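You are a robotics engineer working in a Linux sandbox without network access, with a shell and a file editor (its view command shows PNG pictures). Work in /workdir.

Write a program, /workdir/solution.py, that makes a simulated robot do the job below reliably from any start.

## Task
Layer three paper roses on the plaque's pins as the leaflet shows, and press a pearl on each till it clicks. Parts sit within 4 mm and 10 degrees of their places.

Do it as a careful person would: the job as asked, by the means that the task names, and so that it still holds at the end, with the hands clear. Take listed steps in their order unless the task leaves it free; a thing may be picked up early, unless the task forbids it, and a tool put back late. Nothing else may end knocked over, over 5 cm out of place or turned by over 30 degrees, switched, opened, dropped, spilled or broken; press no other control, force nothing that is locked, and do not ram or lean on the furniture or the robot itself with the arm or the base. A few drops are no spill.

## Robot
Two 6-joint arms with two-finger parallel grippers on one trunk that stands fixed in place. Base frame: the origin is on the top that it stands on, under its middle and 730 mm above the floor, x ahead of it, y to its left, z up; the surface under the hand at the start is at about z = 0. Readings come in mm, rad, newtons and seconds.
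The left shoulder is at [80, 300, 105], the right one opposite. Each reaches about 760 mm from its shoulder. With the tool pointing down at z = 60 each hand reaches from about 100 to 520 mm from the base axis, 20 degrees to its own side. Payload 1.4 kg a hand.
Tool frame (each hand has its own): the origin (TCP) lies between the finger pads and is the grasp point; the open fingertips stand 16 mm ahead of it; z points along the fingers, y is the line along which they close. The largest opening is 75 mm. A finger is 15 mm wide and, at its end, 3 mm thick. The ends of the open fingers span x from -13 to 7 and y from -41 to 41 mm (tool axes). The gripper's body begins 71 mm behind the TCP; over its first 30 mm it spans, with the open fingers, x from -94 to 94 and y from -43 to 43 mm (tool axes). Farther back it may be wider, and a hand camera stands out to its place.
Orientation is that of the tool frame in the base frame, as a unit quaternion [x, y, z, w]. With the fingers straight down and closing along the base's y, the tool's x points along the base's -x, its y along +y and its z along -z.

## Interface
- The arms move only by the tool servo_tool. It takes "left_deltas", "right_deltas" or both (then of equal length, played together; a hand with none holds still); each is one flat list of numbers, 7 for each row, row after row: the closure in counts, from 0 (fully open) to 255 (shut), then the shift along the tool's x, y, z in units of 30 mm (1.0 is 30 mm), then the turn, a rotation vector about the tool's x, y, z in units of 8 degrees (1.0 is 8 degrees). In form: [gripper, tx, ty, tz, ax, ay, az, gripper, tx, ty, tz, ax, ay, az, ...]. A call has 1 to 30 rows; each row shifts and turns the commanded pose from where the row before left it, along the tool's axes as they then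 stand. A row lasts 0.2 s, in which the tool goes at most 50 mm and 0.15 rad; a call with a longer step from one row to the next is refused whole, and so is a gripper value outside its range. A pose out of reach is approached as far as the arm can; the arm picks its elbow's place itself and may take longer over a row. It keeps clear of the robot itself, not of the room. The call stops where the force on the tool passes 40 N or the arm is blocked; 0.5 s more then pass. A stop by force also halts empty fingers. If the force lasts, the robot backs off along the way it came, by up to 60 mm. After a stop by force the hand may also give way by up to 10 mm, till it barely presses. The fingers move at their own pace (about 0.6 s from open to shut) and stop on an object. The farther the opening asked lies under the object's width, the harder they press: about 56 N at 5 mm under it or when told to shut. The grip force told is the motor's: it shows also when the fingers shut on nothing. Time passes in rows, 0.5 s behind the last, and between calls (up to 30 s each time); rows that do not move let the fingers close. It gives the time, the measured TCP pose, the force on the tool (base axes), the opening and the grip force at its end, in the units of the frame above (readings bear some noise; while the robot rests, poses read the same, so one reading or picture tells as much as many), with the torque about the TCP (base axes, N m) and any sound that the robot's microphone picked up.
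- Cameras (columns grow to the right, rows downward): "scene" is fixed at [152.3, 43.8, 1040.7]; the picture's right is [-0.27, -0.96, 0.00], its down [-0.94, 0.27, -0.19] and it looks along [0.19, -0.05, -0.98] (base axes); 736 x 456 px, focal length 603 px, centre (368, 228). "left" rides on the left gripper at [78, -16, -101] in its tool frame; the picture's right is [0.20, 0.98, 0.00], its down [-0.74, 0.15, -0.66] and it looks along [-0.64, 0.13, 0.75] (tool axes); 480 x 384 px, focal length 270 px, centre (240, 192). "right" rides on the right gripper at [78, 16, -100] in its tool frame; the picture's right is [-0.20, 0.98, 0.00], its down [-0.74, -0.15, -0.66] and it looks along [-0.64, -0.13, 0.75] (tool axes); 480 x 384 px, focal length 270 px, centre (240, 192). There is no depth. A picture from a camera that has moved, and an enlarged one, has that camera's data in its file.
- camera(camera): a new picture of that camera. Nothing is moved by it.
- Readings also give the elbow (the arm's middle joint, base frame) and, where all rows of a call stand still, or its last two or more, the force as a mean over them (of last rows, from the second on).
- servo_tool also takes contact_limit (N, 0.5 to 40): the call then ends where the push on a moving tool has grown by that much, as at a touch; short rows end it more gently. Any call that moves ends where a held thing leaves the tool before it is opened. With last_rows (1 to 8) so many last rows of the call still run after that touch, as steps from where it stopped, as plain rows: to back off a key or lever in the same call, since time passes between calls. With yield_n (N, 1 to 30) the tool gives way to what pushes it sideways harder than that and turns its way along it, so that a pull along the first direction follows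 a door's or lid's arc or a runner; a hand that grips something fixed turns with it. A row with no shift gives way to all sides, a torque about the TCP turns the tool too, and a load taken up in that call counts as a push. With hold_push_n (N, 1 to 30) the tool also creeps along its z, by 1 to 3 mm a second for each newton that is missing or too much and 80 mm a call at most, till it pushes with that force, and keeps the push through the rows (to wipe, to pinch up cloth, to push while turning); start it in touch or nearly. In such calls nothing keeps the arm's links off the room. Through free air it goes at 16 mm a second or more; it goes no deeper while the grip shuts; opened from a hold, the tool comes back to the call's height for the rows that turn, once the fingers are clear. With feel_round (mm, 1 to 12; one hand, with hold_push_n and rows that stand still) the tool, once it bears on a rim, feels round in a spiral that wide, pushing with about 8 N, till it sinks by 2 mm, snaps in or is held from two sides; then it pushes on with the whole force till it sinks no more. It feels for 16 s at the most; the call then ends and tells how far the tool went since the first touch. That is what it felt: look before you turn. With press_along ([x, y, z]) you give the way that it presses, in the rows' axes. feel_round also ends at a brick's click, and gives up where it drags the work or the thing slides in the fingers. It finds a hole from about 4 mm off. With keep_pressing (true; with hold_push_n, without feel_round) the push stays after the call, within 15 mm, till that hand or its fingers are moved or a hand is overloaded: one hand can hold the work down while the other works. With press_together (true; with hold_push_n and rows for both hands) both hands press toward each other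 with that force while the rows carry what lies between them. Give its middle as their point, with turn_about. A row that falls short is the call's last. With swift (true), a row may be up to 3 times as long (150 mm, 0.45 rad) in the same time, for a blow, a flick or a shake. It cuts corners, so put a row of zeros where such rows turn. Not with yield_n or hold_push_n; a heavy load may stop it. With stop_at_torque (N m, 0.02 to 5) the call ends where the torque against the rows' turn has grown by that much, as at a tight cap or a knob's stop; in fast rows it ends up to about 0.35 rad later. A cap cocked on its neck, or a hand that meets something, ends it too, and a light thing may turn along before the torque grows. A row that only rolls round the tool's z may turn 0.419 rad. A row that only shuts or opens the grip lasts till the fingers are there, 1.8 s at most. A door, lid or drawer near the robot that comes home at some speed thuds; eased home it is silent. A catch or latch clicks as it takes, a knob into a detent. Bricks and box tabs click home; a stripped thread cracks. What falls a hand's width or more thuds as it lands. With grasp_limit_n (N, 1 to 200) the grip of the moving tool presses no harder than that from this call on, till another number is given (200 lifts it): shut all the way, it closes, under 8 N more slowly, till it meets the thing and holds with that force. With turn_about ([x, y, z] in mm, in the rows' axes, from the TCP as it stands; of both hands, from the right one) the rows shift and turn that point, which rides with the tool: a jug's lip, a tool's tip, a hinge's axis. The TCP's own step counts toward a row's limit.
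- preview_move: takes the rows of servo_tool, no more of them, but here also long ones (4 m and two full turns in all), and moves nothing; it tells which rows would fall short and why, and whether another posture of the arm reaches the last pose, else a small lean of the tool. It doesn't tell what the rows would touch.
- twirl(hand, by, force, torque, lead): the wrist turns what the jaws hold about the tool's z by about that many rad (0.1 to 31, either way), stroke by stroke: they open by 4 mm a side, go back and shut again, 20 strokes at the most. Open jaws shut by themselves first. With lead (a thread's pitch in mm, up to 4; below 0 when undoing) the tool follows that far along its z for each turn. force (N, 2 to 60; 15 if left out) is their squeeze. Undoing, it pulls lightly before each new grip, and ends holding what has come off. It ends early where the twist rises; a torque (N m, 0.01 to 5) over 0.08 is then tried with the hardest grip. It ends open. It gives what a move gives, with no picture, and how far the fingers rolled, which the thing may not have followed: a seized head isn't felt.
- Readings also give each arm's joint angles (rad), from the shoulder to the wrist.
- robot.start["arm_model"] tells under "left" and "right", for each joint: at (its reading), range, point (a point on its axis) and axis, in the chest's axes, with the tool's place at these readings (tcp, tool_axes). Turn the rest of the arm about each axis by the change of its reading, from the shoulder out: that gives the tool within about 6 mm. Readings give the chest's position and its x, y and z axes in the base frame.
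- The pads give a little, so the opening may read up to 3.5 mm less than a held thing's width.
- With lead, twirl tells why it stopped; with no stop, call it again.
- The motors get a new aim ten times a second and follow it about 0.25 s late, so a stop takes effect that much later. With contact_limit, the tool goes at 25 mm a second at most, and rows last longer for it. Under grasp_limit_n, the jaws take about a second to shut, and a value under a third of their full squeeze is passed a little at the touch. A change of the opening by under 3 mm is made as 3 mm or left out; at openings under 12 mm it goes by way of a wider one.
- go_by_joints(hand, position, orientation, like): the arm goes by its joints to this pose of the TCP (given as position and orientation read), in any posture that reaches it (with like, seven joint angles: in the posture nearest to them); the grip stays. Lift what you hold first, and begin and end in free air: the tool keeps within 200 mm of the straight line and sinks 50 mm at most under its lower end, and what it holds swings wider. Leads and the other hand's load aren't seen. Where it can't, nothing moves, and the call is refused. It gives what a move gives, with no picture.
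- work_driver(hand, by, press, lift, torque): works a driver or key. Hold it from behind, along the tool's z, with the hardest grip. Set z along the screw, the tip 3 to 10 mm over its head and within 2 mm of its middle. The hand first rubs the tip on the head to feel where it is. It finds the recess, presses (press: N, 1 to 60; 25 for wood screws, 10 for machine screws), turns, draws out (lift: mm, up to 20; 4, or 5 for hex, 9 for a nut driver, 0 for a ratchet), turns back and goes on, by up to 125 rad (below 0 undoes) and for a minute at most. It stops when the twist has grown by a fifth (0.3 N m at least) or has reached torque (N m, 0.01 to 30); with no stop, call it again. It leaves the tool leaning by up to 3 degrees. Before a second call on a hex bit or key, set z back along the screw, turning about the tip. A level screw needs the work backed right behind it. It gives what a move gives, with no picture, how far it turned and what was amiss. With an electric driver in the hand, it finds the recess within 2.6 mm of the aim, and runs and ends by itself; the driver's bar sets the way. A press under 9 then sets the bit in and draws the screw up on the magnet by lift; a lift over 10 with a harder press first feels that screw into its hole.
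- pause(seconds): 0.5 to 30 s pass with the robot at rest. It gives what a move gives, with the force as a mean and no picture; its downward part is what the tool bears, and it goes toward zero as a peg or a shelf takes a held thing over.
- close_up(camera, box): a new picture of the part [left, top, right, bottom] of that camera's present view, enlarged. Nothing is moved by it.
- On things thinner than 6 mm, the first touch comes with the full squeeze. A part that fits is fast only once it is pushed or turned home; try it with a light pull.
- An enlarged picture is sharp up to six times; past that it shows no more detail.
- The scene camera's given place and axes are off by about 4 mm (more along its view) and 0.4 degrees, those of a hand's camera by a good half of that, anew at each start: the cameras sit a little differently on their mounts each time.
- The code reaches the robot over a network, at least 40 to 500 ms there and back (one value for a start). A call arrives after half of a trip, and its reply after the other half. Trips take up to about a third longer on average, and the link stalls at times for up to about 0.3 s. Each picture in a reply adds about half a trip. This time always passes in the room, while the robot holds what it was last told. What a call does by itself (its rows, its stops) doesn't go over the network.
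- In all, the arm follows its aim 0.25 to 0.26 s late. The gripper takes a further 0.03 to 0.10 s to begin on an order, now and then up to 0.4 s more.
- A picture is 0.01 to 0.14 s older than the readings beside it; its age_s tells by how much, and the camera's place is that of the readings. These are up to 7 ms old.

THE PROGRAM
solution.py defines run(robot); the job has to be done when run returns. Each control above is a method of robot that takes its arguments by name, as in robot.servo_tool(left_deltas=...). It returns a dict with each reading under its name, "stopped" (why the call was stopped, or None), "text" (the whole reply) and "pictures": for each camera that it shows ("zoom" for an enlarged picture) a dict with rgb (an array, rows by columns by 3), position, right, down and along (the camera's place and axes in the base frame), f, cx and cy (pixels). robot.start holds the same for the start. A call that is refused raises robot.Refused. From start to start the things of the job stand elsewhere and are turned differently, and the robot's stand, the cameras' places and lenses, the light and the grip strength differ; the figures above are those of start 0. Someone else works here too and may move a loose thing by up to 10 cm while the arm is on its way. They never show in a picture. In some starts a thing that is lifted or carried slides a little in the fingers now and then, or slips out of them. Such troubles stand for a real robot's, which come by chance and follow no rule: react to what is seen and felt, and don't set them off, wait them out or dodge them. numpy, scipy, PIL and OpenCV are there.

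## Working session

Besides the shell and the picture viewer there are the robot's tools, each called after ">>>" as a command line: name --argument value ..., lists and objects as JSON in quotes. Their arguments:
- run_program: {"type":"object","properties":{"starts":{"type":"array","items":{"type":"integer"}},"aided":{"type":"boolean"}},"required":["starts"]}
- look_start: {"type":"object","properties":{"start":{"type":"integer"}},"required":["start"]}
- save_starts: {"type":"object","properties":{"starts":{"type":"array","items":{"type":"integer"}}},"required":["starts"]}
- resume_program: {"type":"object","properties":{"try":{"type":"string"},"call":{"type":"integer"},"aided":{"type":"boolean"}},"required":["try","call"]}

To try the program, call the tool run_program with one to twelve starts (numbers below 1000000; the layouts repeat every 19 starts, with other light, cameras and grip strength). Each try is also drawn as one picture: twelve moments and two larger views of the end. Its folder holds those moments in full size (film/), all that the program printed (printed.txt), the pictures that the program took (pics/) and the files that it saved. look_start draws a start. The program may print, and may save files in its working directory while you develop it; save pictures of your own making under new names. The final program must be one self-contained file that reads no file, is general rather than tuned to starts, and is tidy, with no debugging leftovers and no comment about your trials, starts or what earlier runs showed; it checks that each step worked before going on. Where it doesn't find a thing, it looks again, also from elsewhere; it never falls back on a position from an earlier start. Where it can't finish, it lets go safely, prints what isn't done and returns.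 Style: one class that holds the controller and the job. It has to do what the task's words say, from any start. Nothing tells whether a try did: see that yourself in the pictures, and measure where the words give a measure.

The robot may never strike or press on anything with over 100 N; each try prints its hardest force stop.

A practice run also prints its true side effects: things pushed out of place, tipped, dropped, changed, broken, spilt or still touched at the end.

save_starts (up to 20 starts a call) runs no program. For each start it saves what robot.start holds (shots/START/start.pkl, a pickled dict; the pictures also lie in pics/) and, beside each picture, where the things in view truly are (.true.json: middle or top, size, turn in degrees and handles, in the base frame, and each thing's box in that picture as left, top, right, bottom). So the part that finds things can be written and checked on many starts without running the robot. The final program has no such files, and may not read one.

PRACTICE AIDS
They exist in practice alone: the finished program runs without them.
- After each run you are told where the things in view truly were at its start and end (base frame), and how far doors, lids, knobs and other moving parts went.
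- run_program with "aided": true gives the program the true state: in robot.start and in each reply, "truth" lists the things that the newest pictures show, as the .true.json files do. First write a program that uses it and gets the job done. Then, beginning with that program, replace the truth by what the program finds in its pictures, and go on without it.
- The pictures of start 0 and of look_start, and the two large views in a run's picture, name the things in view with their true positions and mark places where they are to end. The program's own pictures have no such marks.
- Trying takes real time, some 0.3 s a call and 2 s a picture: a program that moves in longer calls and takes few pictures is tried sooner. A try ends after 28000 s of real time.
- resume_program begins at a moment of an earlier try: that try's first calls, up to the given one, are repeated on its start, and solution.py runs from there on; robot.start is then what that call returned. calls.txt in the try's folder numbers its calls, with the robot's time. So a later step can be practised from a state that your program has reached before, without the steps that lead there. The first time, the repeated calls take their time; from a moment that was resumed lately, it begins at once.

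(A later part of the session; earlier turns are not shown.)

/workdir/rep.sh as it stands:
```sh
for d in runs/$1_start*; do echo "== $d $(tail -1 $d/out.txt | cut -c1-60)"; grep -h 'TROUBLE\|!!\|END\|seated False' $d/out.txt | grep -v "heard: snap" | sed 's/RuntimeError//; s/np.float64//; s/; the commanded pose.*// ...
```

>>> run_program --starts '[100,101,102,103,104,105,106,107,108,109,110,111]'

```text
start 100: the program ran to its end; ended at 1366 s after 984 calls; force stops 0; side effects: none; picture: runs/027_start100/film.png
truly, at the start (base frame, mm): green leaf layer middle [496.0, 268.0, 16.0], turned 167.0 degrees; green leaf layer middle [456.0, -245.0, 16.0], turned 175.0 degrees; green leaf layer middle [446.0, -164.0, 16.0], turned 177.0 degrees; large pink petal layer middle [450.0, -321.0, 16.0], turned 86.0 degrees; large yellow petal layer middle [256.0, 343.0, 16.0], turned -176.0 degrees; large teal petal layer middle [460.0, 195.0, 16.0], turned -176.0 degrees; medium pink petal layer middle [530.0, 96.0, 16.0], turned -81.0 degrees; medium yellow petal layer middle [303.0, -369.0, 16.0], turned -167.0 degrees; medium teal petal layer middle [211.0, 262.0, 11.0], turned 138.0 degrees; small pink petal layer middle [491.0, -35.0, 16.0], turned -139.0 degrees; small yellow petal layer middle [464.0, 57.0, 16.0], turned -75.0 degrees; small teal petal layer middle [524.0, -139.0, 16.0], turned -109.0 degrees; pearl cap middle [440.0, -49.0, 16.0], turned 149.0 degrees; pearl cap middle [389.0, -180.0, 16.0], turned 15.0 degrees; pearl cap middle [368.0, 190.0, 16.0], turned -133.0 degrees; wooden heart middle [499.0, -460.0, 9.0], turned -75.0 degrees
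truly, at the end (base frame, mm): green leaf layer middle [342.0, 73.0, 30.0], turned 123.0 degrees; green leaf layer middle [341.0, -72.0, 30.0], turned -156.0 degrees; green leaf layer middle [353.0, 0.0, 30.0], turned -159.0 degrees; large pink petal layer middle [342.0, 72.0, 36.0], turned 138.0 degrees; large yellow petal layer middle [353.0, 1.0, 36.0], turned 121.0 degrees; large teal petal layer middle [342.0, -72.0, 36.0], turned 140.0 degrees; medium pink petal layer middle [342.0, 73.0, 41.0], turned -109.0 degrees; medium yellow petal layer middle [353.0, 0.0, 41.0], turned -111.0 degrees; medium teal petal layer middle [342.0, -72.0, 41.0], turned 129.0 degrees; small pink petal layer middle [342.0, 73.0, 47.0], turned -126.0 degrees; small yellow petal layer middle [354.0, 0.0, 47.0], turned -2.0 degrees; small teal petal layer middle [341.0, -72.0, 47.0], turned -85.0 degrees; pearl cap middle [342.0, -72.0, 55.0], turned -24.0 degrees; pearl cap middle [354.0, 0.0, 55.0], turned -13.0 degrees; pearl cap middle [342.0, 72.0, 55.0], turned 157.0 degrees; teal t-shirt middle [338.0, -500.0, 33.0], its own corners (two of the hem, then the upper outer ends) [[259.0, -447.0, 2.0], [434.0, -427.0, 5.0], [405.0, -495.0, 1.0], [316.0, -503.0, 1.0]], the middle of its top edge [402.0, -517.0, 2.0], 18% lying open
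The pink rose is done.
The yellow rose is done.
The teal rose is done.

start 101: the program ran to its end; ended at 1146 s after 857 calls; force stops 0; side effects: none; picture: runs/027_start101/film.png
truly, at the start (base frame, mm): green leaf layer middle [177.0, 464.0, 16.0], turned 110.0 degrees; green leaf layer middle [180.0, -213.0, 16.0], turned 51.0 degrees; green leaf layer middle [408.0, -89.0, 16.0], turned -46.0 degrees; large pink petal layer middle [338.0, -258.0, 16.0], turned -139.0 degrees; large yellow petal layer middle [266.0, 470.0, 16.0], turned 14.0 degrees; large teal petal layer middle [414.0, 120.0, 16.0], turned 113.0 degrees; medium pink petal layer middle [256.0, 315.0, 16.0], turned 133.0 degrees; medium yellow petal layer middle [420.0, -177.0, 16.0], turned 67.0 degrees; medium teal petal layer middle [354.0, 380.0, 16.0], turned -128.0 degrees; small pink petal layer middle [423.0, 184.0, 16.0], turned -111.0 degrees; small yellow petal layer middle [330.0, 227.0, 16.0], turned 4.0 degrees; small teal petal layer middle [289.0, -131.0, 16.0], turned 167.0 degrees; pearl cap middle [414.0, -5.0, 16.0], turned 140.0 degrees; pearl cap middle [331.0, -61.0, 16.0], turned 139.0 degrees; pearl cap middle [426.0, 277.0, 16.0], turned 73.0 degrees; wooden heart middle [399.0, -360.0, 9.0], turned -75.0 degrees
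truly, at the end (base frame, mm): green leaf layer middle [242.0, 173.0, 30.0], turned 13.0 degrees; green leaf layer middle [242.0, 28.0, 30.0], turned 121.0 degrees; green leaf layer middle [254.0, 100.0, 30.0], turned -14.0 degrees; large pink petal layer middle [242.0, 172.0, 36.0], turned -80.0 degrees; large yellow petal layer middle [254.0, 100.0, 36.0], turned -73.0 degrees; large teal petal layer middle [241.0, 29.0, 36.0], turned 124.0 degrees; medium pink petal layer middle [242.0, 173.0, 41.0], turned 66.0 degrees; medium yellow petal layer middle [253.0, 100.0, 41.0], turned 111.0 degrees; medium teal petal layer middle [242.0, 29.0, 41.0], turned 155.0 degrees; small pink petal layer middle [242.0, 173.0, 47.0], turned -69.0 degrees; small yellow petal layer middle [253.0, 101.0, 47.0], turned -24.0 degrees; small teal petal layer middle [242.0, 28.0, 47.0], turned -174.0 degrees; pearl cap middle [242.0, 28.0, 55.0], turned -63.0 degrees; pearl cap middle [254.0, 100.0, 55.0], turned 32.0 degrees; pearl cap middle [242.0, 172.0, 55.0], turned -21.0 degrees; teal t-shirt middle [238.0, -400.0, 33.0], its own corners (two of the hem, then the upper outer ends) [[159.0, -347.0, 2.0], [334.0, -327.0, 5.0], [305.0, -395.0, 1.0], [216.0, -403.0, 1.0]], the middle of its top edge [302.0, -417.0, 2.0], 18% lying open
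The pink rose is done.
The yellow rose is done.
The teal rose is done.

start 102: the program ran to its end; ended at 1429 s after 969 calls; force stops 0; side effects: none; picture: runs/027_start102/film.png
truly, at the start (base frame, mm): green leaf layer middle [485.0, 291.0, 16.0], turned -38.0 degrees; green leaf layer middle [271.0, -306.0, 16.0], turned 16.0 degrees; green leaf layer middle [438.0, -210.0, 16.0], turned 88.0 degrees; large pink petal layer middle [284.0, -402.0, 16.0], turned -146.0 degrees; large yellow petal layer middle [286.0, 171.0, 16.0], turned -109.0 degrees; large teal petal layer middle [481.0, 3.0, 16.0], turned -58.0 degrees; medium pink petal layer middle [494.0, 77.0, 16.0], turned 126.0 degrees; medium yellow petal layer middle [212.0, 55.0, 11.0], turned 92.0 degrees; medium teal petal layer middle [364.0, 215.0, 16.0], turned -54.0 degrees; small pink petal layer middle [517.0, -199.0, 16.0], turned -136.0 degrees; small yellow petal layer middle [502.0, -279.0, 16.0], turned 77.0 degrees; small teal petal layer middle [383.0, -280.0, 16.0], turned 98.0 degrees; pearl cap middle [522.0, 133.0, 16.0], turned -101.0 degrees; pearl cap middle [517.0, -114.0, 16.0], turned 62.0 degrees; pearl cap middle [526.0, 170.0, 16.0], turned 127.0 degrees; wooden heart middle [499.0, -510.0, 9.0], turned -75.0 degrees
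truly, at the end (base frame, mm): green leaf layer middle [342.0, 22.0, 30.0], turned -80.0 degrees; green leaf layer middle [354.0, -50.0, 30.0], turned 56.0 degrees; green leaf layer middle [341.0, -122.0, 30.0], turned 121.0 degrees; large pink petal layer middle [341.0, 22.0, 36.0], turned -77.0 degrees; large yellow petal layer middle [354.0, -50.0, 36.0], turned -124.0 degrees; large teal petal layer middle [342.0, -123.0, 36.0], turned -65.0 degrees; medium pink petal layer middle [342.0, 22.0, 41.0], turned 110.0 degrees; medium yellow petal layer middle [353.0, -50.0, 41.0], turned 146.0 degrees; medium teal petal layer middle [341.0, -122.0, 41.0], turned -80.0 degrees; small pink petal layer middle [341.0, 21.0, 47.0], turned 13.0 degrees; small yellow petal layer middle [354.0, -51.0, 47.0], turned 167.0 degrees; small teal petal layer middle [342.0, -122.0, 47.0], turned 130.0 degrees; pearl cap middle [342.0, -122.0, 55.0], turned -135.0 degrees; pearl cap middle [354.0, -50.0, 55.0], turned -13.0 degrees; pearl cap middle [342.0, 22.0, 55.0], turned 56.0 degrees; teal t-shirt middle [338.0, -550.0, 33.0], its own corners (two of the hem, then the upper outer ends) [[259.0, -497.0, 2.0], [434.0, -477.0, 5.0], [405.0, -545.0, 1.0], [316.0, -553.0, 1.0]], the middle of its top edge [402.0, -567.0, 2.0], 18% lying open
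The pink rose is done.
The yellow rose is done.
The teal rose is done.

start 103: the program ran to its end; ended at 1360 s after 996 calls; force stops 0; side effects: none; picture: runs/027_start103/film.png
truly, at the start (base frame, mm): green leaf layer middle [190.0, 430.0, 7.0], turned 72.0 degrees; green leaf layer middle [282.0, -221.0, 16.0], turned 89.0 degrees; green leaf layer middle [455.0, -90.0, 16.0], turned 164.0 degrees; large pink petal layer middle [495.0, -229.0, 16.0], turned 82.0 degrees; large yellow petal layer middle [257.0, 281.0, 16.0], turned 124.0 degrees; large teal petal layer middle [420.0, 329.0, 16.0], turned 7.0 degrees; medium pink petal layer middle [525.0, 320.0, 16.0], turned -61.0 degrees; medium yellow petal layer middle [347.0, -258.0, 16.0], turned -169.0 degrees; medium teal petal layer middle [326.0, 490.0, 9.0], turned -104.0 degrees; small pink petal layer middle [526.0, -116.0, 16.0], turned -141.0 degrees; small yellow petal layer middle [420.0, 168.0, 16.0], turned 80.0 degrees; small teal petal layer middle [470.0, 106.0, 16.0], turned 103.0 degrees; pearl cap middle [459.0, 225.0, 16.0], turned -40.0 degrees; pearl cap middle [526.0, 247.0, 16.0], turned -29.0 degrees; pearl cap middle [431.0, 25.0, 16.0], turned 92.0 degrees; teal t-shirt middle [338.0, -400.0, 33.0], its own corners (two of the hem, then the upper outer ends) [[259.0, -347.0, 2.0], [434.0, -327.0, 5.0], [405.0, -395.0, 1.0], [316.0, -403.0, 1.0]], the middle of its top edge [402.0, -417.0, 2.0], 18% lying open
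truly, at the end (base frame, mm): green leaf layer middle [341.0, 173.0, 30.0], turned 28.0 degrees; green leaf layer middle [342.0, 28.0, 30.0], turned 119.0 degrees; green leaf layer middle [354.0, 100.0, 30.0], turned -173.0 degrees; large pink petal layer middle [341.0, 173.0, 36.0], turned 174.0 degrees; large yellow petal layer middle [353.0, 100.0, 36.0], turned 99.0 degrees; large teal petal layer middle [342.0, 28.0, 36.0], turned -37.0 degrees; medium pink petal layer middle [341.0, 173.0, 41.0], turned -135.0 degrees; medium yellow petal layer middle [353.0, 100.0, 41.0], turned -103.0 degrees; medium teal petal layer middle [342.0, 29.0, 41.0], turned 122.0 degrees; small pink petal layer middle [341.0, 172.0, 47.0], turned -78.0 degrees; small yellow petal layer middle [354.0, 101.0, 47.0], turned 66.0 degrees; small teal petal layer middle [342.0, 29.0, 47.0], turned 10.0 degrees; pearl cap middle [342.0, 172.0, 55.0], turned -14.0 degrees; pearl cap middle [342.0, 28.0, 55.0], turned -15.0 degrees; pearl cap middle [354.0, 100.0, 55.0], turned 177.0 degrees; teal t-shirt middle [338.0, -400.0, 33.0], its own corners (two of the hem, then the upper outer ends) [[259.0, -347.0, 2.0], [434.0, -327.0, 5.0], [405.0, -395.0, 1.0], [316.0, -403.0, 1.0]], the middle of its top edge [402.0, -417.0, 2.0], 18% lying open
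The pink rose is done.
The yellow rose is done.
The teal rose is done.

start 104: the program ran to its end; ended at 1625 s after 1017 calls; force stops 0; side effects: none; picture: runs/027_start104/film.png
truly, at the start (base frame, mm): green leaf layer middle [458.0, 305.0, 16.0], turned -9.0 degrees; green leaf layer middle [490.0, -347.0, 16.0], turned -68.0 degrees; green leaf layer middle [383.0, -270.0, 16.0], turned -83.0 degrees; large pink petal layer middle [347.0, -406.0, 16.0], turned -174.0 degrees; large yellow petal layer middle [319.0, 336.0, 13.0], turned -110.0 degrees; large teal petal layer middle [374.0, 146.0, 16.0], turned 56.0 degrees; medium pink petal layer middle [530.0, 133.0, 16.0], turned -107.0 degrees; medium yellow petal layer middle [312.0, -217.0, 16.0], turned -166.0 degrees; medium teal petal layer middle [268.0, 141.0, 16.0], turned 174.0 degrees; small pink petal layer middle [499.0, -97.0, 16.0], turned 42.0 degrees; small yellow petal layer middle [505.0, -10.0, 16.0], turned -126.0 degrees; small teal petal layer middle [527.0, -154.0, 16.0], turned 153.0 degrees; pearl cap middle [413.0, -68.0, 16.0], turned -57.0 degrees; pearl cap middle [416.0, -12.0, 16.0], turned 96.0 degrees; pearl cap middle [524.0, -201.0, 16.0], turned 107.0 degrees; wooden heart middle [499.0, -510.0, 9.0], turned -75.0 degrees
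truly, at the end (base frame, mm): green leaf layer middle [342.0, 23.0, 30.0], turned -55.0 degrees; green leaf layer middle [341.0, -122.0, 30.0], turned -57.0 degrees; green leaf layer middle [353.0, -51.0, 30.0], turned -44.0 degrees; large pink petal layer middle [341.0, 22.0, 36.0], turned -107.0 degrees; large yellow petal layer middle [353.0, -50.0, 36.0], turned 111.0 degrees; large teal petal layer middle [342.0, -122.0, 36.0], turned 29.0 degrees; medium pink petal layer middle [342.0, 23.0, 41.0], turned -145.0 degrees; medium yellow petal layer middle [353.0, -50.0, 41.0], turned -147.0 degrees; medium teal petal layer middle [341.0, -122.0, 41.0], turned 25.0 degrees; small pink petal layer middle [341.0, 23.0, 47.0], turned 80.0 degrees; small yellow petal layer middle [353.0, -50.0, 47.0], turned -106.0 degrees; small teal petal layer middle [341.0, -122.0, 47.0], turned 176.0 degrees; pearl cap middle [354.0, -50.0, 55.0], turned 21.0 degrees; pearl cap middle [342.0, 22.0, 55.0], turned -14.0 degrees; pearl cap middle [342.0, -122.0, 55.0], turned -2.0 degrees; teal t-shirt middle [338.0, -550.0, 33.0], its own corners (two of the hem, then the upper outer ends) [[259.0, -497.0, 2.0], [434.0, -477.0, 5.0], [405.0, -545.0, 1.0], [316.0, -553.0, 1.0]], the middle of its top edge [402.0, -567.0, 2.0], 18% lying open
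The pink rose is done.
The yellow rose is done.
The teal rose is done.

start 105: the program ran to its end; ended at 1398 s after 959 calls; force stops 0; side effects: none; picture: runs/027_start105/film.png
truly, at the start (base frame, mm): green leaf layer middle [414.0, 242.0, 16.0], turned 48.0 degrees; green leaf layer middle [373.0, -440.0, 16.0], turned 33.0 degrees; green leaf layer middle [393.0, -268.0, 16.0], turned -58.0 degrees; large pink petal layer middle [470.0, -374.0, 16.0], turned 141.0 degrees; large yellow petal layer middle [185.0, 193.0, 7.0], turned 39.0 degrees; large teal petal layer middle [530.0, 80.0, 16.0], turned -177.0 degrees; medium pink petal layer middle [447.0, 74.0, 16.0], turned -13.0 degrees; medium yellow petal layer middle [232.0, -257.0, 16.0], turned -56.0 degrees; medium teal petal layer middle [531.0, 144.0, 16.0], turned -21.0 degrees; small pink petal layer middle [427.0, -103.0, 16.0], turned -68.0 degrees; small yellow petal layer middle [477.0, -58.0, 16.0], turned 162.0 degrees; small teal petal layer middle [505.0, -217.0, 16.0], turned 64.0 degrees; pearl cap middle [559.0, -283.0, 9.0], turned -28.0 degrees; pearl cap middle [530.0, -179.0, 16.0], turned 137.0 degrees; pearl cap middle [488.0, 129.0, 16.0], turned 1.0 degrees; brown project board middle [380.0, -100.0, 5.0], turned -90.0 degrees
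truly, at the end (base frame, mm): green leaf layer middle [341.0, -172.0, 30.0], turned -25.0 degrees; green leaf layer middle [353.0, -100.0, 30.0], turned 87.0 degrees; green leaf layer middle [341.0, -29.0, 30.0], turned -15.0 degrees; large pink petal layer middle [342.0, -29.0, 36.0], turned -136.0 degrees; large yellow petal layer middle [353.0, -100.0, 36.0], turned 32.0 degrees; large teal petal layer middle [341.0, -172.0, 36.0], turned 171.0 degrees; medium pink petal layer middle [341.0, -29.0, 41.0], turned -31.0 degrees; medium yellow petal layer middle [353.0, -100.0, 41.0], turned -44.0 degrees; medium teal petal layer middle [341.0, -172.0, 41.0], turned -91.0 degrees; small pink petal layer middle [341.0, -29.0, 47.0], turned -25.0 degrees; small teal petal layer middle [341.0, -172.0, 47.0], turned -16.0 degrees; pearl cap middle [342.0, -28.0, 55.0], turned 18.0 degrees; pearl cap middle [342.0, -172.0, 55.0], turned -146.0 degrees; window handle middle [94.0, 629.0, 377.0], turned to 0.0 degrees (shut 0.0, open 90.0); teal t-shirt middle [338.0, -600.0, 33.0], its own corners (two of the hem, then the upper outer ends) [[259.0, -547.0, 2.0], [434.0, -527.0, 5.0], [405.0, -595.0, 1.0], [316.0, -603.0, 1.0]], the middle of its top edge [402.0, -617.0, 2.0], 18% lying open; wall plaque middle [330.0, -100.0, 31.0], turned -90.0 degrees
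truly, parts that move: window handle turns from 0 (shut) to 90 (open) degrees: 0 at the start, 0 to 0 on the way, 0 at the end
The pink rose is done.
The yellow rose is done.
The teal rose is done.

start 106: the program ran to its end; ended at 1242 s after 965 calls; force stops 0; side effects: none; picture: runs/027_start106/film.png
truly, at the start (base frame, mm): green leaf layer middle [292.0, 303.0, 16.0], turned -154.0 degrees; green leaf layer middle [380.0, -192.0, 16.0], turned 10.0 degrees; green leaf layer middle [498.0, -40.0, 16.0], turned -46.0 degrees; large pink petal layer middle [473.0, -209.0, 16.0], turned -124.0 degrees; large yellow petal layer middle [481.0, 431.0, 16.0], turned -133.0 degrees; large teal petal layer middle [460.0, 295.0, 16.0], turned -176.0 degrees; medium pink petal layer middle [387.0, 278.0, 16.0], turned 157.0 degrees; medium yellow petal layer middle [210.0, 204.0, 11.0], turned 27.0 degrees; medium teal petal layer middle [261.0, 475.0, 16.0], turned -85.0 degrees; small pink petal layer middle [479.0, 114.0, 16.0], turned 45.0 degrees; small yellow petal layer middle [548.0, 243.0, 10.0], turned 93.0 degrees; small teal petal layer middle [391.0, -116.0, 16.0], turned 91.0 degrees; pearl cap middle [447.0, 70.0, 16.0], turned -141.0 degrees; pearl cap middle [507.0, 236.0, 16.0], turned -2.0 degrees; pearl cap middle [498.0, 180.0, 16.0], turned 31.0 degrees; teal t-shirt middle [338.0, -400.0, 33.0], its own corners (two of the hem, then the upper outer ends) [[259.0, -347.0, 2.0], [434.0, -327.0, 5.0], [405.0, -395.0, 1.0], [316.0, -403.0, 1.0]], the middle of its top edge [402.0, -417.0, 2.0], 18% lying open
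truly, at the end (base frame, mm): green leaf layer middle [341.0, 173.0, 30.0], turned -179.0 degrees; green leaf layer middle [341.0, 28.0, 30.0], turned 40.0 degrees; green leaf layer middle [353.0, 100.0, 30.0], turned -23.0 degrees; large pink petal layer middle [341.0, 173.0, 36.0], turned -52.0 degrees; large yellow petal layer middle [354.0, 100.0, 36.0], turned 148.0 degrees; large teal petal layer middle [341.0, 29.0, 36.0], turned 140.0 degrees; medium pink petal layer middle [341.0, 172.0, 41.0], turned 132.0 degrees; medium yellow petal layer middle [353.0, 100.0, 41.0], turned -24.0 degrees; medium teal petal layer middle [341.0, 28.0, 41.0], turned -169.0 degrees; small pink petal layer middle [341.0, 172.0, 47.0], turned -32.0 degrees; small yellow petal layer middle [353.0, 100.0, 47.0], turned 75.0 degrees; small teal petal layer middle [341.0, 29.0, 47.0], turned 79.0 degrees; pearl cap middle [342.0, 172.0, 55.0], turned 24.0 degrees; pearl cap middle [354.0, 100.0, 55.0], turned 15.0 degrees; pearl cap middle [342.0, 28.0, 55.0], turned -25.0 degrees; teal t-shirt middle [338.0, -400.0, 33.0], its own corners (two of the hem, then the upper outer ends) [[259.0, -347.0, 2.0], [434.0, -327.0, 5.0], [405.0, -395.0, 1.0], [316.0, -403.0, 1.0]], the middle of its top edge [402.0, -417.0, 2.0], 18% lying open
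The pink rose is done.
The yellow rose is done.
The teal rose is done.

start 107: the program ran to its end; ended at 1463 s after 1005 calls; force stops 0; side effects: none; picture: runs/027_start107/film.png
truly, at the start (base frame, mm): green leaf layer middle [417.0, 291.0, 11.0], turned -153.0 degrees; green leaf layer middle [208.0, -82.0, 11.0], turned -100.0 degrees; green leaf layer middle [458.0, -249.0, 16.0], turned -84.0 degrees; large pink petal layer middle [413.0, -366.0, 16.0], turned 83.0 degrees; large yellow petal layer middle [308.0, 58.0, 16.0], turned -98.0 degrees; large teal petal layer middle [451.0, 17.0, 16.0], turned 76.0 degrees; medium pink petal layer middle [510.0, -122.0, 16.0], turned 16.0 degrees; medium yellow petal layer middle [474.0, -344.0, 16.0], turned 92.0 degrees; medium teal petal layer middle [531.0, 152.0, 16.0], turned 159.0 degrees; small pink petal layer middle [537.0, 1.0, 16.0], turned -124.0 degrees; small yellow petal layer middle [376.0, 76.0, 16.0], turned -150.0 degrees; small teal petal layer middle [509.0, -187.0, 16.0], turned -66.0 degrees; pearl cap middle [420.0, 76.0, 16.0], turned 178.0 degrees; pearl cap middle [529.0, -285.0, 16.0], turned 111.0 degrees; pearl cap middle [436.0, -142.0, 16.0], turned -162.0 degrees; brown project board middle [380.0, -100.0, 5.0], turned -90.0 degrees
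truly, at the end (base frame, mm): green leaf layer middle [341.0, -172.0, 30.0], turned -147.0 degrees; green leaf layer middle [353.0, -100.0, 30.0], turned -70.0 degrees; green leaf layer middle [341.0, -28.0, 30.0], turned -52.0 degrees; large pink petal layer middle [341.0, -28.0, 36.0], turned 135.0 degrees; large yellow petal layer middle [353.0, -100.0, 36.0], turned -95.0 degrees; large teal petal layer middle [342.0, -172.0, 36.0], turned 54.0 degrees; medium pink petal layer middle [341.0, -28.0, 41.0], turned 35.0 degrees; medium yellow petal layer middle [353.0, -100.0, 41.0], turned 134.0 degrees; medium teal petal layer middle [341.0, -173.0, 41.0], turned 92.0 degrees; small pink petal layer middle [341.0, -28.0, 47.0], turned -108.0 degrees; small yellow petal layer middle [353.0, -100.0, 47.0], turned 71.0 degrees; small teal petal layer middle [341.0, -172.0, 47.0], turned 56.0 degrees; pearl cap middle [342.0, -172.0, 55.0], turned -70.0 degrees; pearl cap middle [354.0, -100.0, 55.0], turned -27.0 degrees; pearl cap middle [342.0, -28.0, 55.0], turned -49.0 degrees; teal t-shirt middle [338.0, -600.0, 33.0], its own corners (two of the hem, then the upper outer ends) [[259.0, -547.0, 2.0], [434.0, -527.0, 5.0], [405.0, -595.0, 1.0], [316.0, -603.0, 1.0]], the middle of its top edge [402.0, -617.0, 2.0], 18% lying open
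The pink rose is done.
The yellow rose is done.
The teal rose is done.

start 108: the program ran to its end; ended at 1293 s after 981 calls; force stops 0; side effects: none; picture: runs/027_start108/film.png
truly, at the start (base frame, mm): green leaf layer middle [465.0, 201.0, 16.0], turned -3.0 degrees; green leaf layer middle [309.0, -355.0, 16.0], turned -117.0 degrees; green leaf layer middle [471.0, -307.0, 16.0], turned -29.0 degrees; large pink petal layer middle [140.0, -208.0, 7.0], turned -169.0 degrees; large yellow petal layer middle [185.0, 162.0, 7.0], turned -160.0 degrees; large teal petal layer middle [480.0, 88.0, 16.0], turned 65.0 degrees; medium pink petal layer middle [387.0, 118.0, 16.0], turned -129.0 degrees; medium teal petal layer middle [340.0, 274.0, 16.0], turned 140.0 degrees; small pink petal layer middle [508.0, -144.0, 16.0], turned -156.0 degrees; small yellow petal layer middle [459.0, -164.0, 16.0], turned 3.0 degrees; small teal petal layer middle [342.0, -258.0, 16.0], turned 1.0 degrees; pearl cap middle [427.0, -48.0, 16.0], turned -176.0 degrees; pearl cap middle [465.0, -212.0, 16.0], turned -101.0 degrees; pearl cap middle [549.0, -314.0, 7.0], turned -135.0 degrees; brown project board middle [380.0, -100.0, 5.0], turned -90.0 degrees; wall plaque middle [330.0, -100.0, 31.0], turned -90.0 degrees
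truly, at the end (base frame, mm): green leaf layer middle [341.0, -172.0, 30.0], turned -75.0 degrees; green leaf layer middle [342.0, -28.0, 30.0], turned -62.0 degrees; green leaf layer middle [353.0, -101.0, 30.0], turned 6.0 degrees; large pink petal layer middle [341.0, -29.0, 36.0], turned -167.0 degrees; large yellow petal layer middle [353.0, -101.0, 36.0], turned -154.0 degrees; large teal petal layer middle [341.0, -172.0, 36.0], turned 56.0 degrees; medium pink petal layer middle [341.0, -28.0, 41.0], turned -150.0 degrees; medium teal petal layer middle [341.0, -172.0, 41.0], turned 68.0 degrees; small pink petal layer middle [342.0, -29.0, 47.0], turned -31.0 degrees; small teal petal layer middle [341.0, -172.0, 47.0], turned 16.0 degrees; pearl cap middle [354.0, -100.0, 55.0], turned -170.0 degrees; pearl cap middle [342.0, -28.0, 55.0], turned -7.0 degrees; pearl cap middle [342.0, -172.0, 55.0], turned -27.0 degrees; teal t-shirt middle [338.0, -600.0, 33.0], its own corners (two of the hem, then the upper outer ends) [[259.0, -547.0, 2.0], [434.0, -527.0, 5.0], [405.0, -595.0, 1.0], [316.0, -603.0, 1.0]], the middle of its top edge [402.0, -617.0, 2.0], 18% lying open; wooden heart middle [499.0, -560.0, 9.0], turned -75.0 degrees; wall plaque middle [330.0, -100.0, 31.0], turned -90.0 degrees
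The pink rose is done.
The yellow rose is done.
The teal rose is done.

start 109: the program ran to its end; ended at 1668 s after 948 calls; force stops 0; side effects: none; picture: runs/027_start109/film.png
truly, at the start (base frame, mm): green leaf layer middle [475.0, 285.0, 16.0], turned 126.0 degrees; green leaf layer middle [267.0, -322.0, 16.0], turned 94.0 degrees; green leaf layer middle [455.0, -190.0, 16.0], turned 164.0 degrees; large pink petal layer middle [343.0, -278.0, 16.0], turned 102.0 degrees; large yellow petal layer middle [184.0, 257.0, 7.0], turned 113.0 degrees; large teal petal layer middle [477.0, 174.0, 16.0], turned 2.0 degrees; medium pink petal layer middle [347.0, 172.0, 16.0], turned 71.0 degrees; medium yellow petal layer middle [269.0, -215.0, 16.0], turned -74.0 degrees; medium teal petal layer middle [256.0, 269.0, 16.0], turned -113.0 degrees; small pink petal layer middle [502.0, -4.0, 16.0], turned 31.0 degrees; small yellow petal layer middle [526.0, -99.0, 16.0], turned 123.0 degrees; small teal petal layer middle [377.0, -220.0, 16.0], turned -142.0 degrees; pearl cap middle [551.0, 180.0, 7.0], turned -16.0 degrees; pearl cap middle [501.0, 123.0, 16.0], turned 88.0 degrees; pearl cap middle [519.0, -197.0, 16.0], turned 135.0 degrees; wooden heart middle [499.0, -460.0, 9.0], turned -75.0 degrees
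truly, at the end (base frame, mm): green leaf layer middle [341.0, 72.0, 30.0], turned 81.0 degrees; green leaf layer middle [342.0, -72.0, 30.0], turned 141.0 degrees; green leaf layer middle [354.0, 0.0, 30.0], turned -162.0 degrees; large pink petal layer middle [341.0, 72.0, 36.0], turned 153.0 degrees; large yellow petal layer middle [184.0, 257.0, 7.0], turned 113.0 degrees; large teal petal layer middle [342.0, -72.0, 36.0], turned -31.0 degrees; medium pink petal layer middle [342.0, 73.0, 41.0], turned 61.0 degrees; medium yellow petal layer middle [269.0, -215.0, 16.0], turned -75.0 degrees; medium teal petal layer middle [342.0, -72.0, 41.0], turned -127.0 degrees; small pink petal layer middle [342.0, 73.0, 47.0], turned 28.0 degrees; small yellow petal layer middle [526.0, -99.0, 16.0], turned 123.0 degrees; small teal petal layer middle [341.0, -72.0, 47.0], turned -113.0 degrees; pearl cap middle [551.0, 180.0, 7.0], turned -16.0 degrees; pearl cap middle [342.0, 72.0, 55.0], turned 18.0 degrees; pearl cap middle [342.0, -72.0, 55.0], turned -30.0 degrees; teal t-shirt middle [338.0, -500.0, 33.0], its own corners (two of the hem, then the upper outer ends) [[259.0, -447.0, 2.0], [434.0, -427.0, 5.0], [405.0, -495.0, 1.0], [316.0, -503.0, 1.0]], the middle of its top edge [402.0, -517.0, 2.0], 18% lying open
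Giving up the large petal layer of the yellow rose: it is nowhere to be seen.
The pink rose is done.
Not done on the yellow rose: large petal layer, medium petal layer, small petal layer, pearl.
The teal rose is done.

start 110: the program ran to its end; ended at 1312 s after 974 calls; force stops 0; side effects: none; picture: runs/027_start110/film.png
truly, at the start (base frame, mm): green leaf layer middle [225.0, 223.0, 16.0], turned 21.0 degrees; green leaf layer middle [503.0, -294.0, 16.0], turned -26.0 degrees; green leaf layer middle [455.0, -190.0, 16.0], turned 164.0 degrees; large pink petal layer middle [285.0, -240.0, 16.0], turned 125.0 degrees; large yellow petal layer middle [536.0, 259.0, 16.0], turned -141.0 degrees; large teal petal layer middle [439.0, -106.0, 16.0], turned 129.0 degrees; medium pink petal layer middle [452.0, 84.0, 16.0], turned -172.0 degrees; medium yellow petal layer middle [265.0, -332.0, 16.0], turned -111.0 degrees; medium teal petal layer middle [280.0, 317.0, 16.0], turned 17.0 degrees; small pink petal layer middle [377.0, -227.0, 16.0], turned -122.0 degrees; small yellow petal layer middle [496.0, 2.0, 16.0], turned 149.0 degrees; small teal petal layer middle [370.0, -158.0, 16.0], turned -138.0 degrees; pearl cap middle [531.0, -128.0, 16.0], turned -94.0 degrees; pearl cap middle [535.0, -13.0, 16.0], turned -74.0 degrees; pearl cap middle [537.0, 202.0, 16.0], turned -68.0 degrees; wooden heart middle [499.0, -460.0, 9.0], turned -75.0 degrees
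truly, at the end (base frame, mm): green leaf layer middle [342.0, 73.0, 30.0], turned 4.0 degrees; green leaf layer middle [341.0, -73.0, 30.0], turned 36.0 degrees; green leaf layer middle [353.0, -1.0, 30.0], turned -168.0 degrees; large pink petal layer middle [341.0, 72.0, 36.0], turned 151.0 degrees; large yellow petal layer middle [353.0, 0.0, 36.0], turned -177.0 degrees; large teal petal layer middle [342.0, -73.0, 36.0], turned 143.0 degrees; medium pink petal layer middle [341.0, 72.0, 41.0], turned 179.0 degrees; medium yellow petal layer middle [353.0, 0.0, 41.0], turned -73.0 degrees; medium teal petal layer middle [342.0, -72.0, 41.0], turned -35.0 degrees; small pink petal layer middle [342.0, 72.0, 47.0], turned -60.0 degrees; small yellow petal layer middle [353.0, 0.0, 47.0], turned 149.0 degrees; small teal petal layer middle [342.0, -72.0, 47.0], turned -125.0 degrees; pearl cap middle [354.0, 0.0, 55.0], turned 21.0 degrees; pearl cap middle [342.0, -72.0, 55.0], turned 13.0 degrees; pearl cap middle [342.0, 72.0, 55.0], turned -2.0 degrees; teal t-shirt middle [338.0, -500.0, 33.0], its own corners (two of the hem, then the upper outer ends) [[259.0, -447.0, 2.0], [434.0, -427.0, 5.0], [405.0, -495.0, 1.0], [316.0, -503.0, 1.0]], the middle of its top edge [402.0, -517.0, 2.0], 18% lying open
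The pink rose is done.
The yellow rose is done.
The teal rose is done.

start 111: the program ran to its end; ended at 1386 s after 861 calls; force stops 0; side effects: none; picture: runs/027_start111/film.png
truly, at the start (base frame, mm): green leaf layer middle [250.0, 364.0, 16.0], turned -56.0 degrees; green leaf layer middle [331.0, -331.0, 16.0], turned -57.0 degrees; green leaf layer middle [460.0, -127.0, 16.0], turned -8.0 degrees; large pink petal layer middle [495.0, -285.0, 16.0], turned -42.0 degrees; large yellow petal layer middle [449.0, 349.0, 16.0], turned 148.0 degrees; large teal petal layer middle [477.0, 209.0, 16.0], turned 96.0 degrees; medium pink petal layer middle [514.0, 91.0, 16.0], turned -146.0 degrees; medium yellow petal layer middle [158.0, -62.0, 7.0], turned 124.0 degrees; medium teal petal layer middle [315.0, 261.0, 16.0], turned 139.0 degrees; small pink petal layer middle [525.0, -22.0, 16.0], turned 166.0 degrees; small yellow petal layer middle [463.0, 144.0, 16.0], turned 8.0 degrees; small teal petal layer middle [342.0, -173.0, 16.0], turned 56.0 degrees; pearl cap middle [398.0, 198.0, 16.0], turned 6.0 degrees; pearl cap middle [522.0, -76.0, 16.0], turned 142.0 degrees; pearl cap middle [469.0, -223.0, 16.0], turned -145.0 degrees; wooden heart middle [499.0, -460.0, 9.0], turned -75.0 degrees
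truly, at the end (base frame, mm): green leaf layer middle [341.0, 72.0, 30.0], turned -115.0 degrees; green leaf layer middle [353.0, 0.0, 30.0], turned -1.0 degrees; green leaf layer middle [341.0, -72.0, 30.0], turned 12.0 degrees; large pink petal layer middle [341.0, 71.0, 36.0], turned 12.0 degrees; large yellow petal layer middle [353.0, 1.0, 36.0], turned 94.0 degrees; large teal petal layer middle [341.0, -71.0, 36.0], turned 53.0 degrees; medium pink petal layer middle [341.0, 72.0, 41.0], turned -164.0 degrees; medium yellow petal layer middle [354.0, 0.0, 41.0], turned 101.0 degrees; medium teal petal layer middle [342.0, -71.0, 41.0], turned 98.0 degrees; small pink petal layer middle [342.0, 73.0, 47.0], turned 162.0 degrees; small yellow petal layer middle [354.0, 0.0, 47.0], turned -47.0 degrees; small teal petal layer middle [342.0, -72.0, 47.0], turned 74.0 degrees; pearl cap middle [342.0, 72.0, 55.0], turned -59.0 degrees; pearl cap middle [342.0, -72.0, 55.0], turned 17.0 degrees; pearl cap middle [354.0, 0.0, 55.0], turned -14.0 degrees; teal t-shirt middle [338.0, -500.0, 33.0], its own corners (two of the hem, then the upper outer ends) [[259.0, -447.0, 2.0], [434.0, -427.0, 5.0], [405.0, -495.0, 1.0], [316.0, -503.0, 1.0]], the middle of its top edge [402.0, -517.0, 2.0], 18% lying open
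The pink rose is done.
The yellow rose is done.
The teal rose is done.
```

```bash
cd /workdir; sh rep.sh 027; ls runs/027_start105/film | head -20; grep -n 'unnamed\|large yellow' runs/027_start109/out.txt | cut -c1-120 | head -30
```

```text
== runs/027_start100 [984  1366] done [5, 5, 5] cpu 83.6
== runs/027_start101 [857  1146] done [5, 5, 5] cpu 59.58
[631   811]    !! servo_tool None ['the left forearm leant on something, up to 4 N']
== runs/027_start102 [969  1429] done [5, 5, 5] cpu 79.67
== runs/027_start103 [996  1360] done [5, 5, 5] cpu 77.71
== runs/027_start104 [1017  1625] done [5, 5, 5] cpu 92.51
== runs/027_start105 [959  1398] done [5, 5, 5] cpu 78.5
== runs/027_start106 [965  1242] done [5, 5, 5] cpu 82.23
[481   616]   seated False (-6.0, (2.933502543444839)) 
[731   933] TROUBLE ("the hand doesn't come over the pin") ['thread', 'line_up', 'line_up']
[745   954]   seated False (-6.25, (3.1997326326477658)) 
== runs/027_start107 [1005  1462] done [5, 5, 5] cpu 97.35
[650   922] TROUBLE ('it has slid in the fingers') ['thread']
[668   947]   seated False (-5.5, (3.6597859476106285)) 
== runs/027_start108 [981  1293] done [5, 5, 5] cpu 85.25
[257   347]    !! servo_tool None ["left hand out of reach, approached as far as the arm can: row 12 (row 12: the arm would meet the robot's body; sho
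[257   347] TROUBLE ("the arm can't get there") ['approach', 'travel', 'go', 'pass_through', 'follow', 'play_aims']
== runs/027_start109 [948  1668] done [5, 1, 5] cpu 104.45
[352   610]   seated False (-5.25, (2.5933107577523447)) 
[432   804]   seated False (-5.25, (2.6707497136992635)) 
[478   900]   seated False (-5.25, (2.730730390902754)) 
[525  1000]   seated False (-5.25, (2.527776157362067)) 
== runs/027_start110 [974  1312] done [5, 5, 5] cpu 73.91
== runs/027_start111 [861  1385] done [5, 5, 5] cpu 72.33
00_0s.png
01_41s.png
02_99s.png
03_150s.png
04_216s.png
05_320s.png
06_489s.png
07_672s.png
08_830s.png
09_971s.png
10_1196s.png
11_1398s.png
7:[ 51    95]    found large yellow [173.5 248.   11.5] tilt 34 az 79 n1 q[0.99 0.95 0.08 0.  ] 
15:[ 81   149]    unnamed ['large', 'medium'] pink [ 494. -470.    7.]
65:[267   406] plan large yellow [173.5 248.   11.5] tilt 34 az 79 n1 q[0.99 0.95 0.08 0.  ] | right head 70 (bear 76 r 
66:[271   416]   inspect False large yellow [174.2 248.5   7. ] tilt 0 az -0 n1 q[0.99 0.98 0.   0.  ]
67:[271   416] plan large yellow [174.2 248.5   7. ] tilt 0 az -0 n1 q[0.99 0.98 0.   0.  ] | left head -0 (bear -21 r 1
68:[278   438]   inspect False large yellow [173.8 248.1  11.3] tilt 32 az 81 n1 q[0.99 0.95 0.04 0.  ]
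69:[278   438] plan large yellow [173.8 248.1  11.3] tilt 32 az 81 n1 q[0.99 0.95 0.04 0.  ] | right head 70 (bear 76 r 
70:[285   462]    unnamed ['small'] yellow [177. 233.   7.]
71:[286   462]   inspect False large yellow [174.3 248.6   7. ] tilt 0 az 0 n1 q[0.98 0.98 0.   0.  ]
72:[286   462] plan large yellow [174.3 248.6   7. ] tilt 0 az 0 n1 q[0.98 0.98 0.   0.  ] | left head -0 (bear -21 r 12
73:[293   484]   inspect False large yellow [173.9 247.7  11.4] tilt 33 az 82 n1 q[0.99 0.96 0.05 0.  ]
74:[293   484] plan large yellow [173.9 247.7  11.4] tilt 33 az 82 n1 q[0.99 0.96 0.05 0.  ] | right head 70 (bear 76 r 
76:[301   506]   inspect False large yellow [174.  248.5   7. ] tilt 0 az -0 n1 q[0.2  0.93 0.01 0.  ]
77:[308   527]    unnamed ['medium'] yellow [175. 266.   7.]
81:[362   635]    found large yellow [172.7 248.1  10.2] tilt 21 az 85 n1 q[0.45 0.86 0.07 0.  ] 
82:[362   635] plan large yellow [172.7 248.1  10.2] tilt 21 az 85 n1 q[0.45 0.86 0.07 0.  ] | left head -0 (bear -22 r 
83:[366   646]   inspect False large yellow [173.3 247.   11.8] tilt 37 az 73 n1 q[0.43 0.93 0.09 0.  ]
84:[366   646] plan large yellow [173.3 247.   11.8] tilt 37 az 73 n1 q[0.43 0.93 0.09 0.  ] | right head 70 (bear 76 r 
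85:[373   670]    unnamed ['pearl'] white [215. 241.   7.]
86:[374   670]   inspect False large yellow [174.  248.4   7. ] tilt 0 az -180 n1 q[0.59 0.96 0.   0.  ]
87:[374   670] plan large yellow [174.  248.4   7. ] tilt 0 az -180 n1 q[0.59 0.96 0.   0.  ] | left head -0 (bear -21 r
89:[382   693]   inspect False large yellow [173.7 247.7   7. ] tilt 0 az 180 n1 q[0.4  0.85 0.   0.  ]
```

View /workdir/runs/027_start105/film.png

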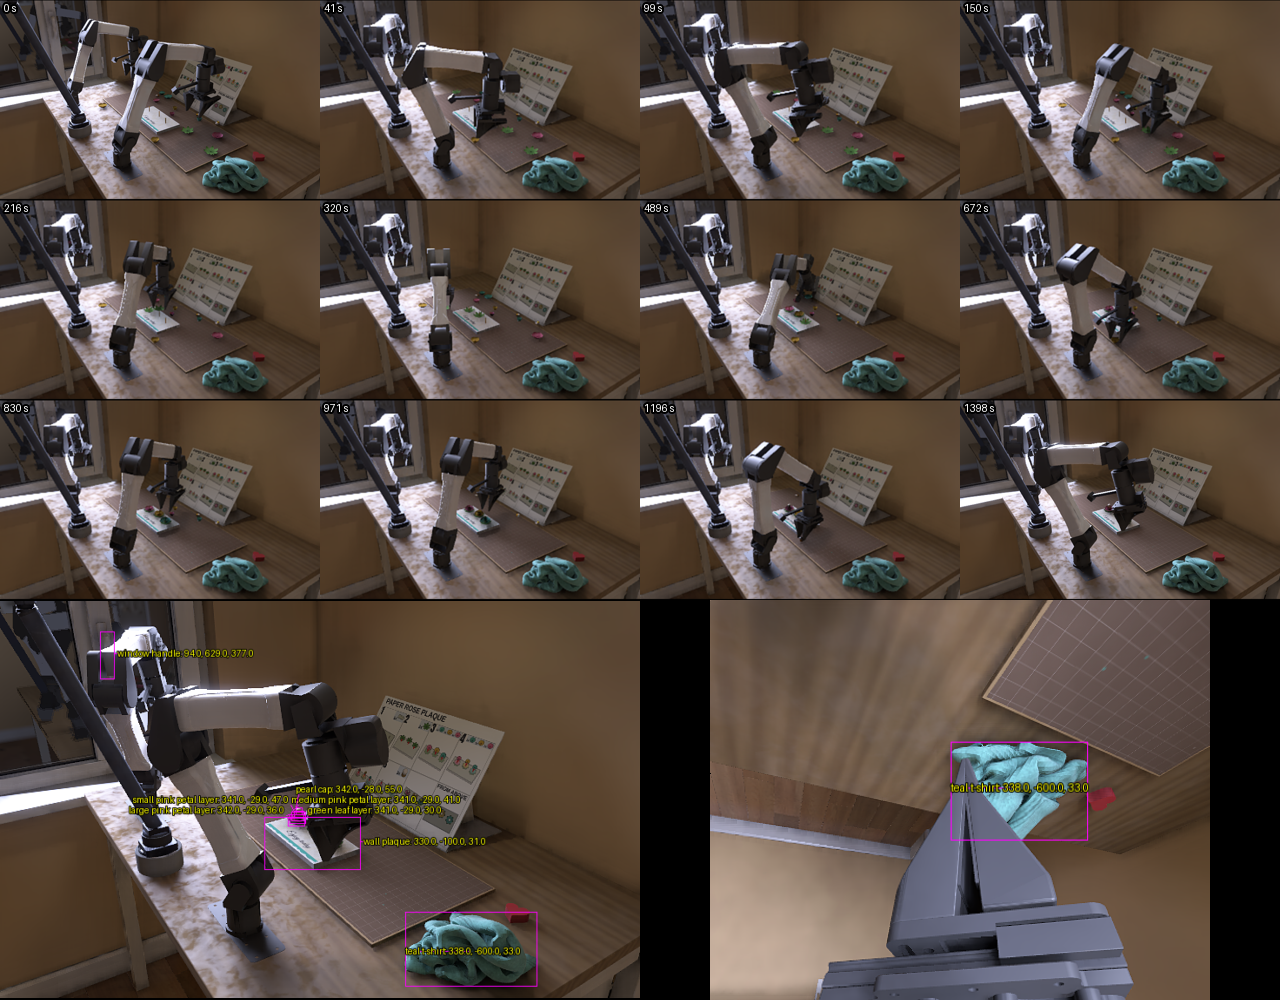

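```bash
cd /workdir; ls; wc -l src/*.py; cat build.sh; cat lm.py
```

```text
__pycache__
build.sh
core.py
dev.py
devsol.py
e1.py
e2.py
e3.py
e4.py
e5.py
e6.py
ed.py
exp1.py
final.py
grid.py
kin.py
ld.py
lib.py
lm.py
mont.py
pics
probe.py
rep.sh
rp.py
runs
s012.py
s014.py
s016.py
shots
solution.py
src
start0
t1.py
t10.py
t11.py
t12.py
t13.py
t14.py
t15.py
t16.py
t17.py
t18.py
t19.py
t2.py
t20.py
t21.py
t22.py
t23.py
t24.py
t25.py
t26.py
t27.py
t28.py
t29.py
t3.py
t30.py
t31.py
t32.py
t33.py
t34.py
t35.py
t36.py
t4.py
t40.py
t41.py
t5.py
t50.py
t51.py
t52.py
t53.py
t54.py
t55.py
t56.py
t57.py
t58.py
t59.py
t6.py
t60.py
t61.py
t62.py
t63.py
t64.py
t65.py
t7.py
t70.py
t71.py
t72.py
t73.py
t74.py
t75.py
t76.py
t77.py
t78.py
t79.py
t8.py
t80.py
t81.py
t82.py
t83.py
t84.py
t85.py
t86.py
t87.py
t9.py
tmp
  223 src/a_head.py
  273 src/b_arm.py
  286 src/c_see.py
   21 src/d_hole.py
  238 src/d_parts.py
  184 src/e_plan.py
   72 src/f_round.py
  221 src/g_hold.py
  124 src/h_job.py
    4 src/z_tail.py
 1646 total
cd /workdir; cat src/[a-y]_*.py > core.py
cat src/[a-z]_*.py | python -c "
import sys,re
out=[]
for l in sys.stdin.read().split('\n'):
    m=re.match(r'( *).*# DEV: (.*)',l)
    if m: out.append(m.group(1)+m.group(2))
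    elif not l.endswith('# DEV'): out.append(l)
open('final.py','w').write('\n'.join(out))"
import sys,pickle,numpy as np,cv2,glob,os
def tile(ims,cols,w,out='tmp/a.png'):
    ims=[cv2.resize(i,(w,int(w*.8)),interpolation=cv2.INTER_AREA if i.shape[1]>w else cv2.INTER_CUBIC) for i in ims]
    while len(ims)%cols: ims.append(0*ims[0])
    cv2.imwrite(out,np.vstack([np.hstack(ims[k:k+cols]) for k in range(0,len(ims),cols)])[...,::-1])
class Pic(dict):
    def __getitem__(s,k):
        if k=='rgb' and 'jpg' in s: return np.ascontiguousarray(cv2.imdecode(np.frombuffer(s['jpg'],np.uint8),1)[...,::-1])
        return dict.__getitem__(s,k)
def load(run):
    d=sorted(glob.glob(f'/workdir/runs/{run}*'),key=len)[0]
    if os.path.exists(d+'/log.pkl'): return pickle.load(open(d+'/log.pkl','rb'))
    log=[]; f=open(d+'/log.stream','rb')
    while 1:
        try: e=pickle.load(f)
        except Exception: break
        e[2]['pictures']={k:Pic(v) for k,v in e[2]['pictures'].items()}; log.append(e)
    return log
def lab(im,t): im=np.ascontiguousarray((255*(im/255)**.8).astype('u1')); cv2.putText(im,str(t),(4,18),0,.6,(255,255,0),2); return im
def pic(log,i): return list(log[int(i)][2]['pictures'].values())[0]['rgb']
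if __name__=='__main__':
    log=load(sys.argv[1])
    tile([lab(pic(log,i),i) for i in sys.argv[4:]],int(sys.argv[2]),int(sys.argv[3]))
```

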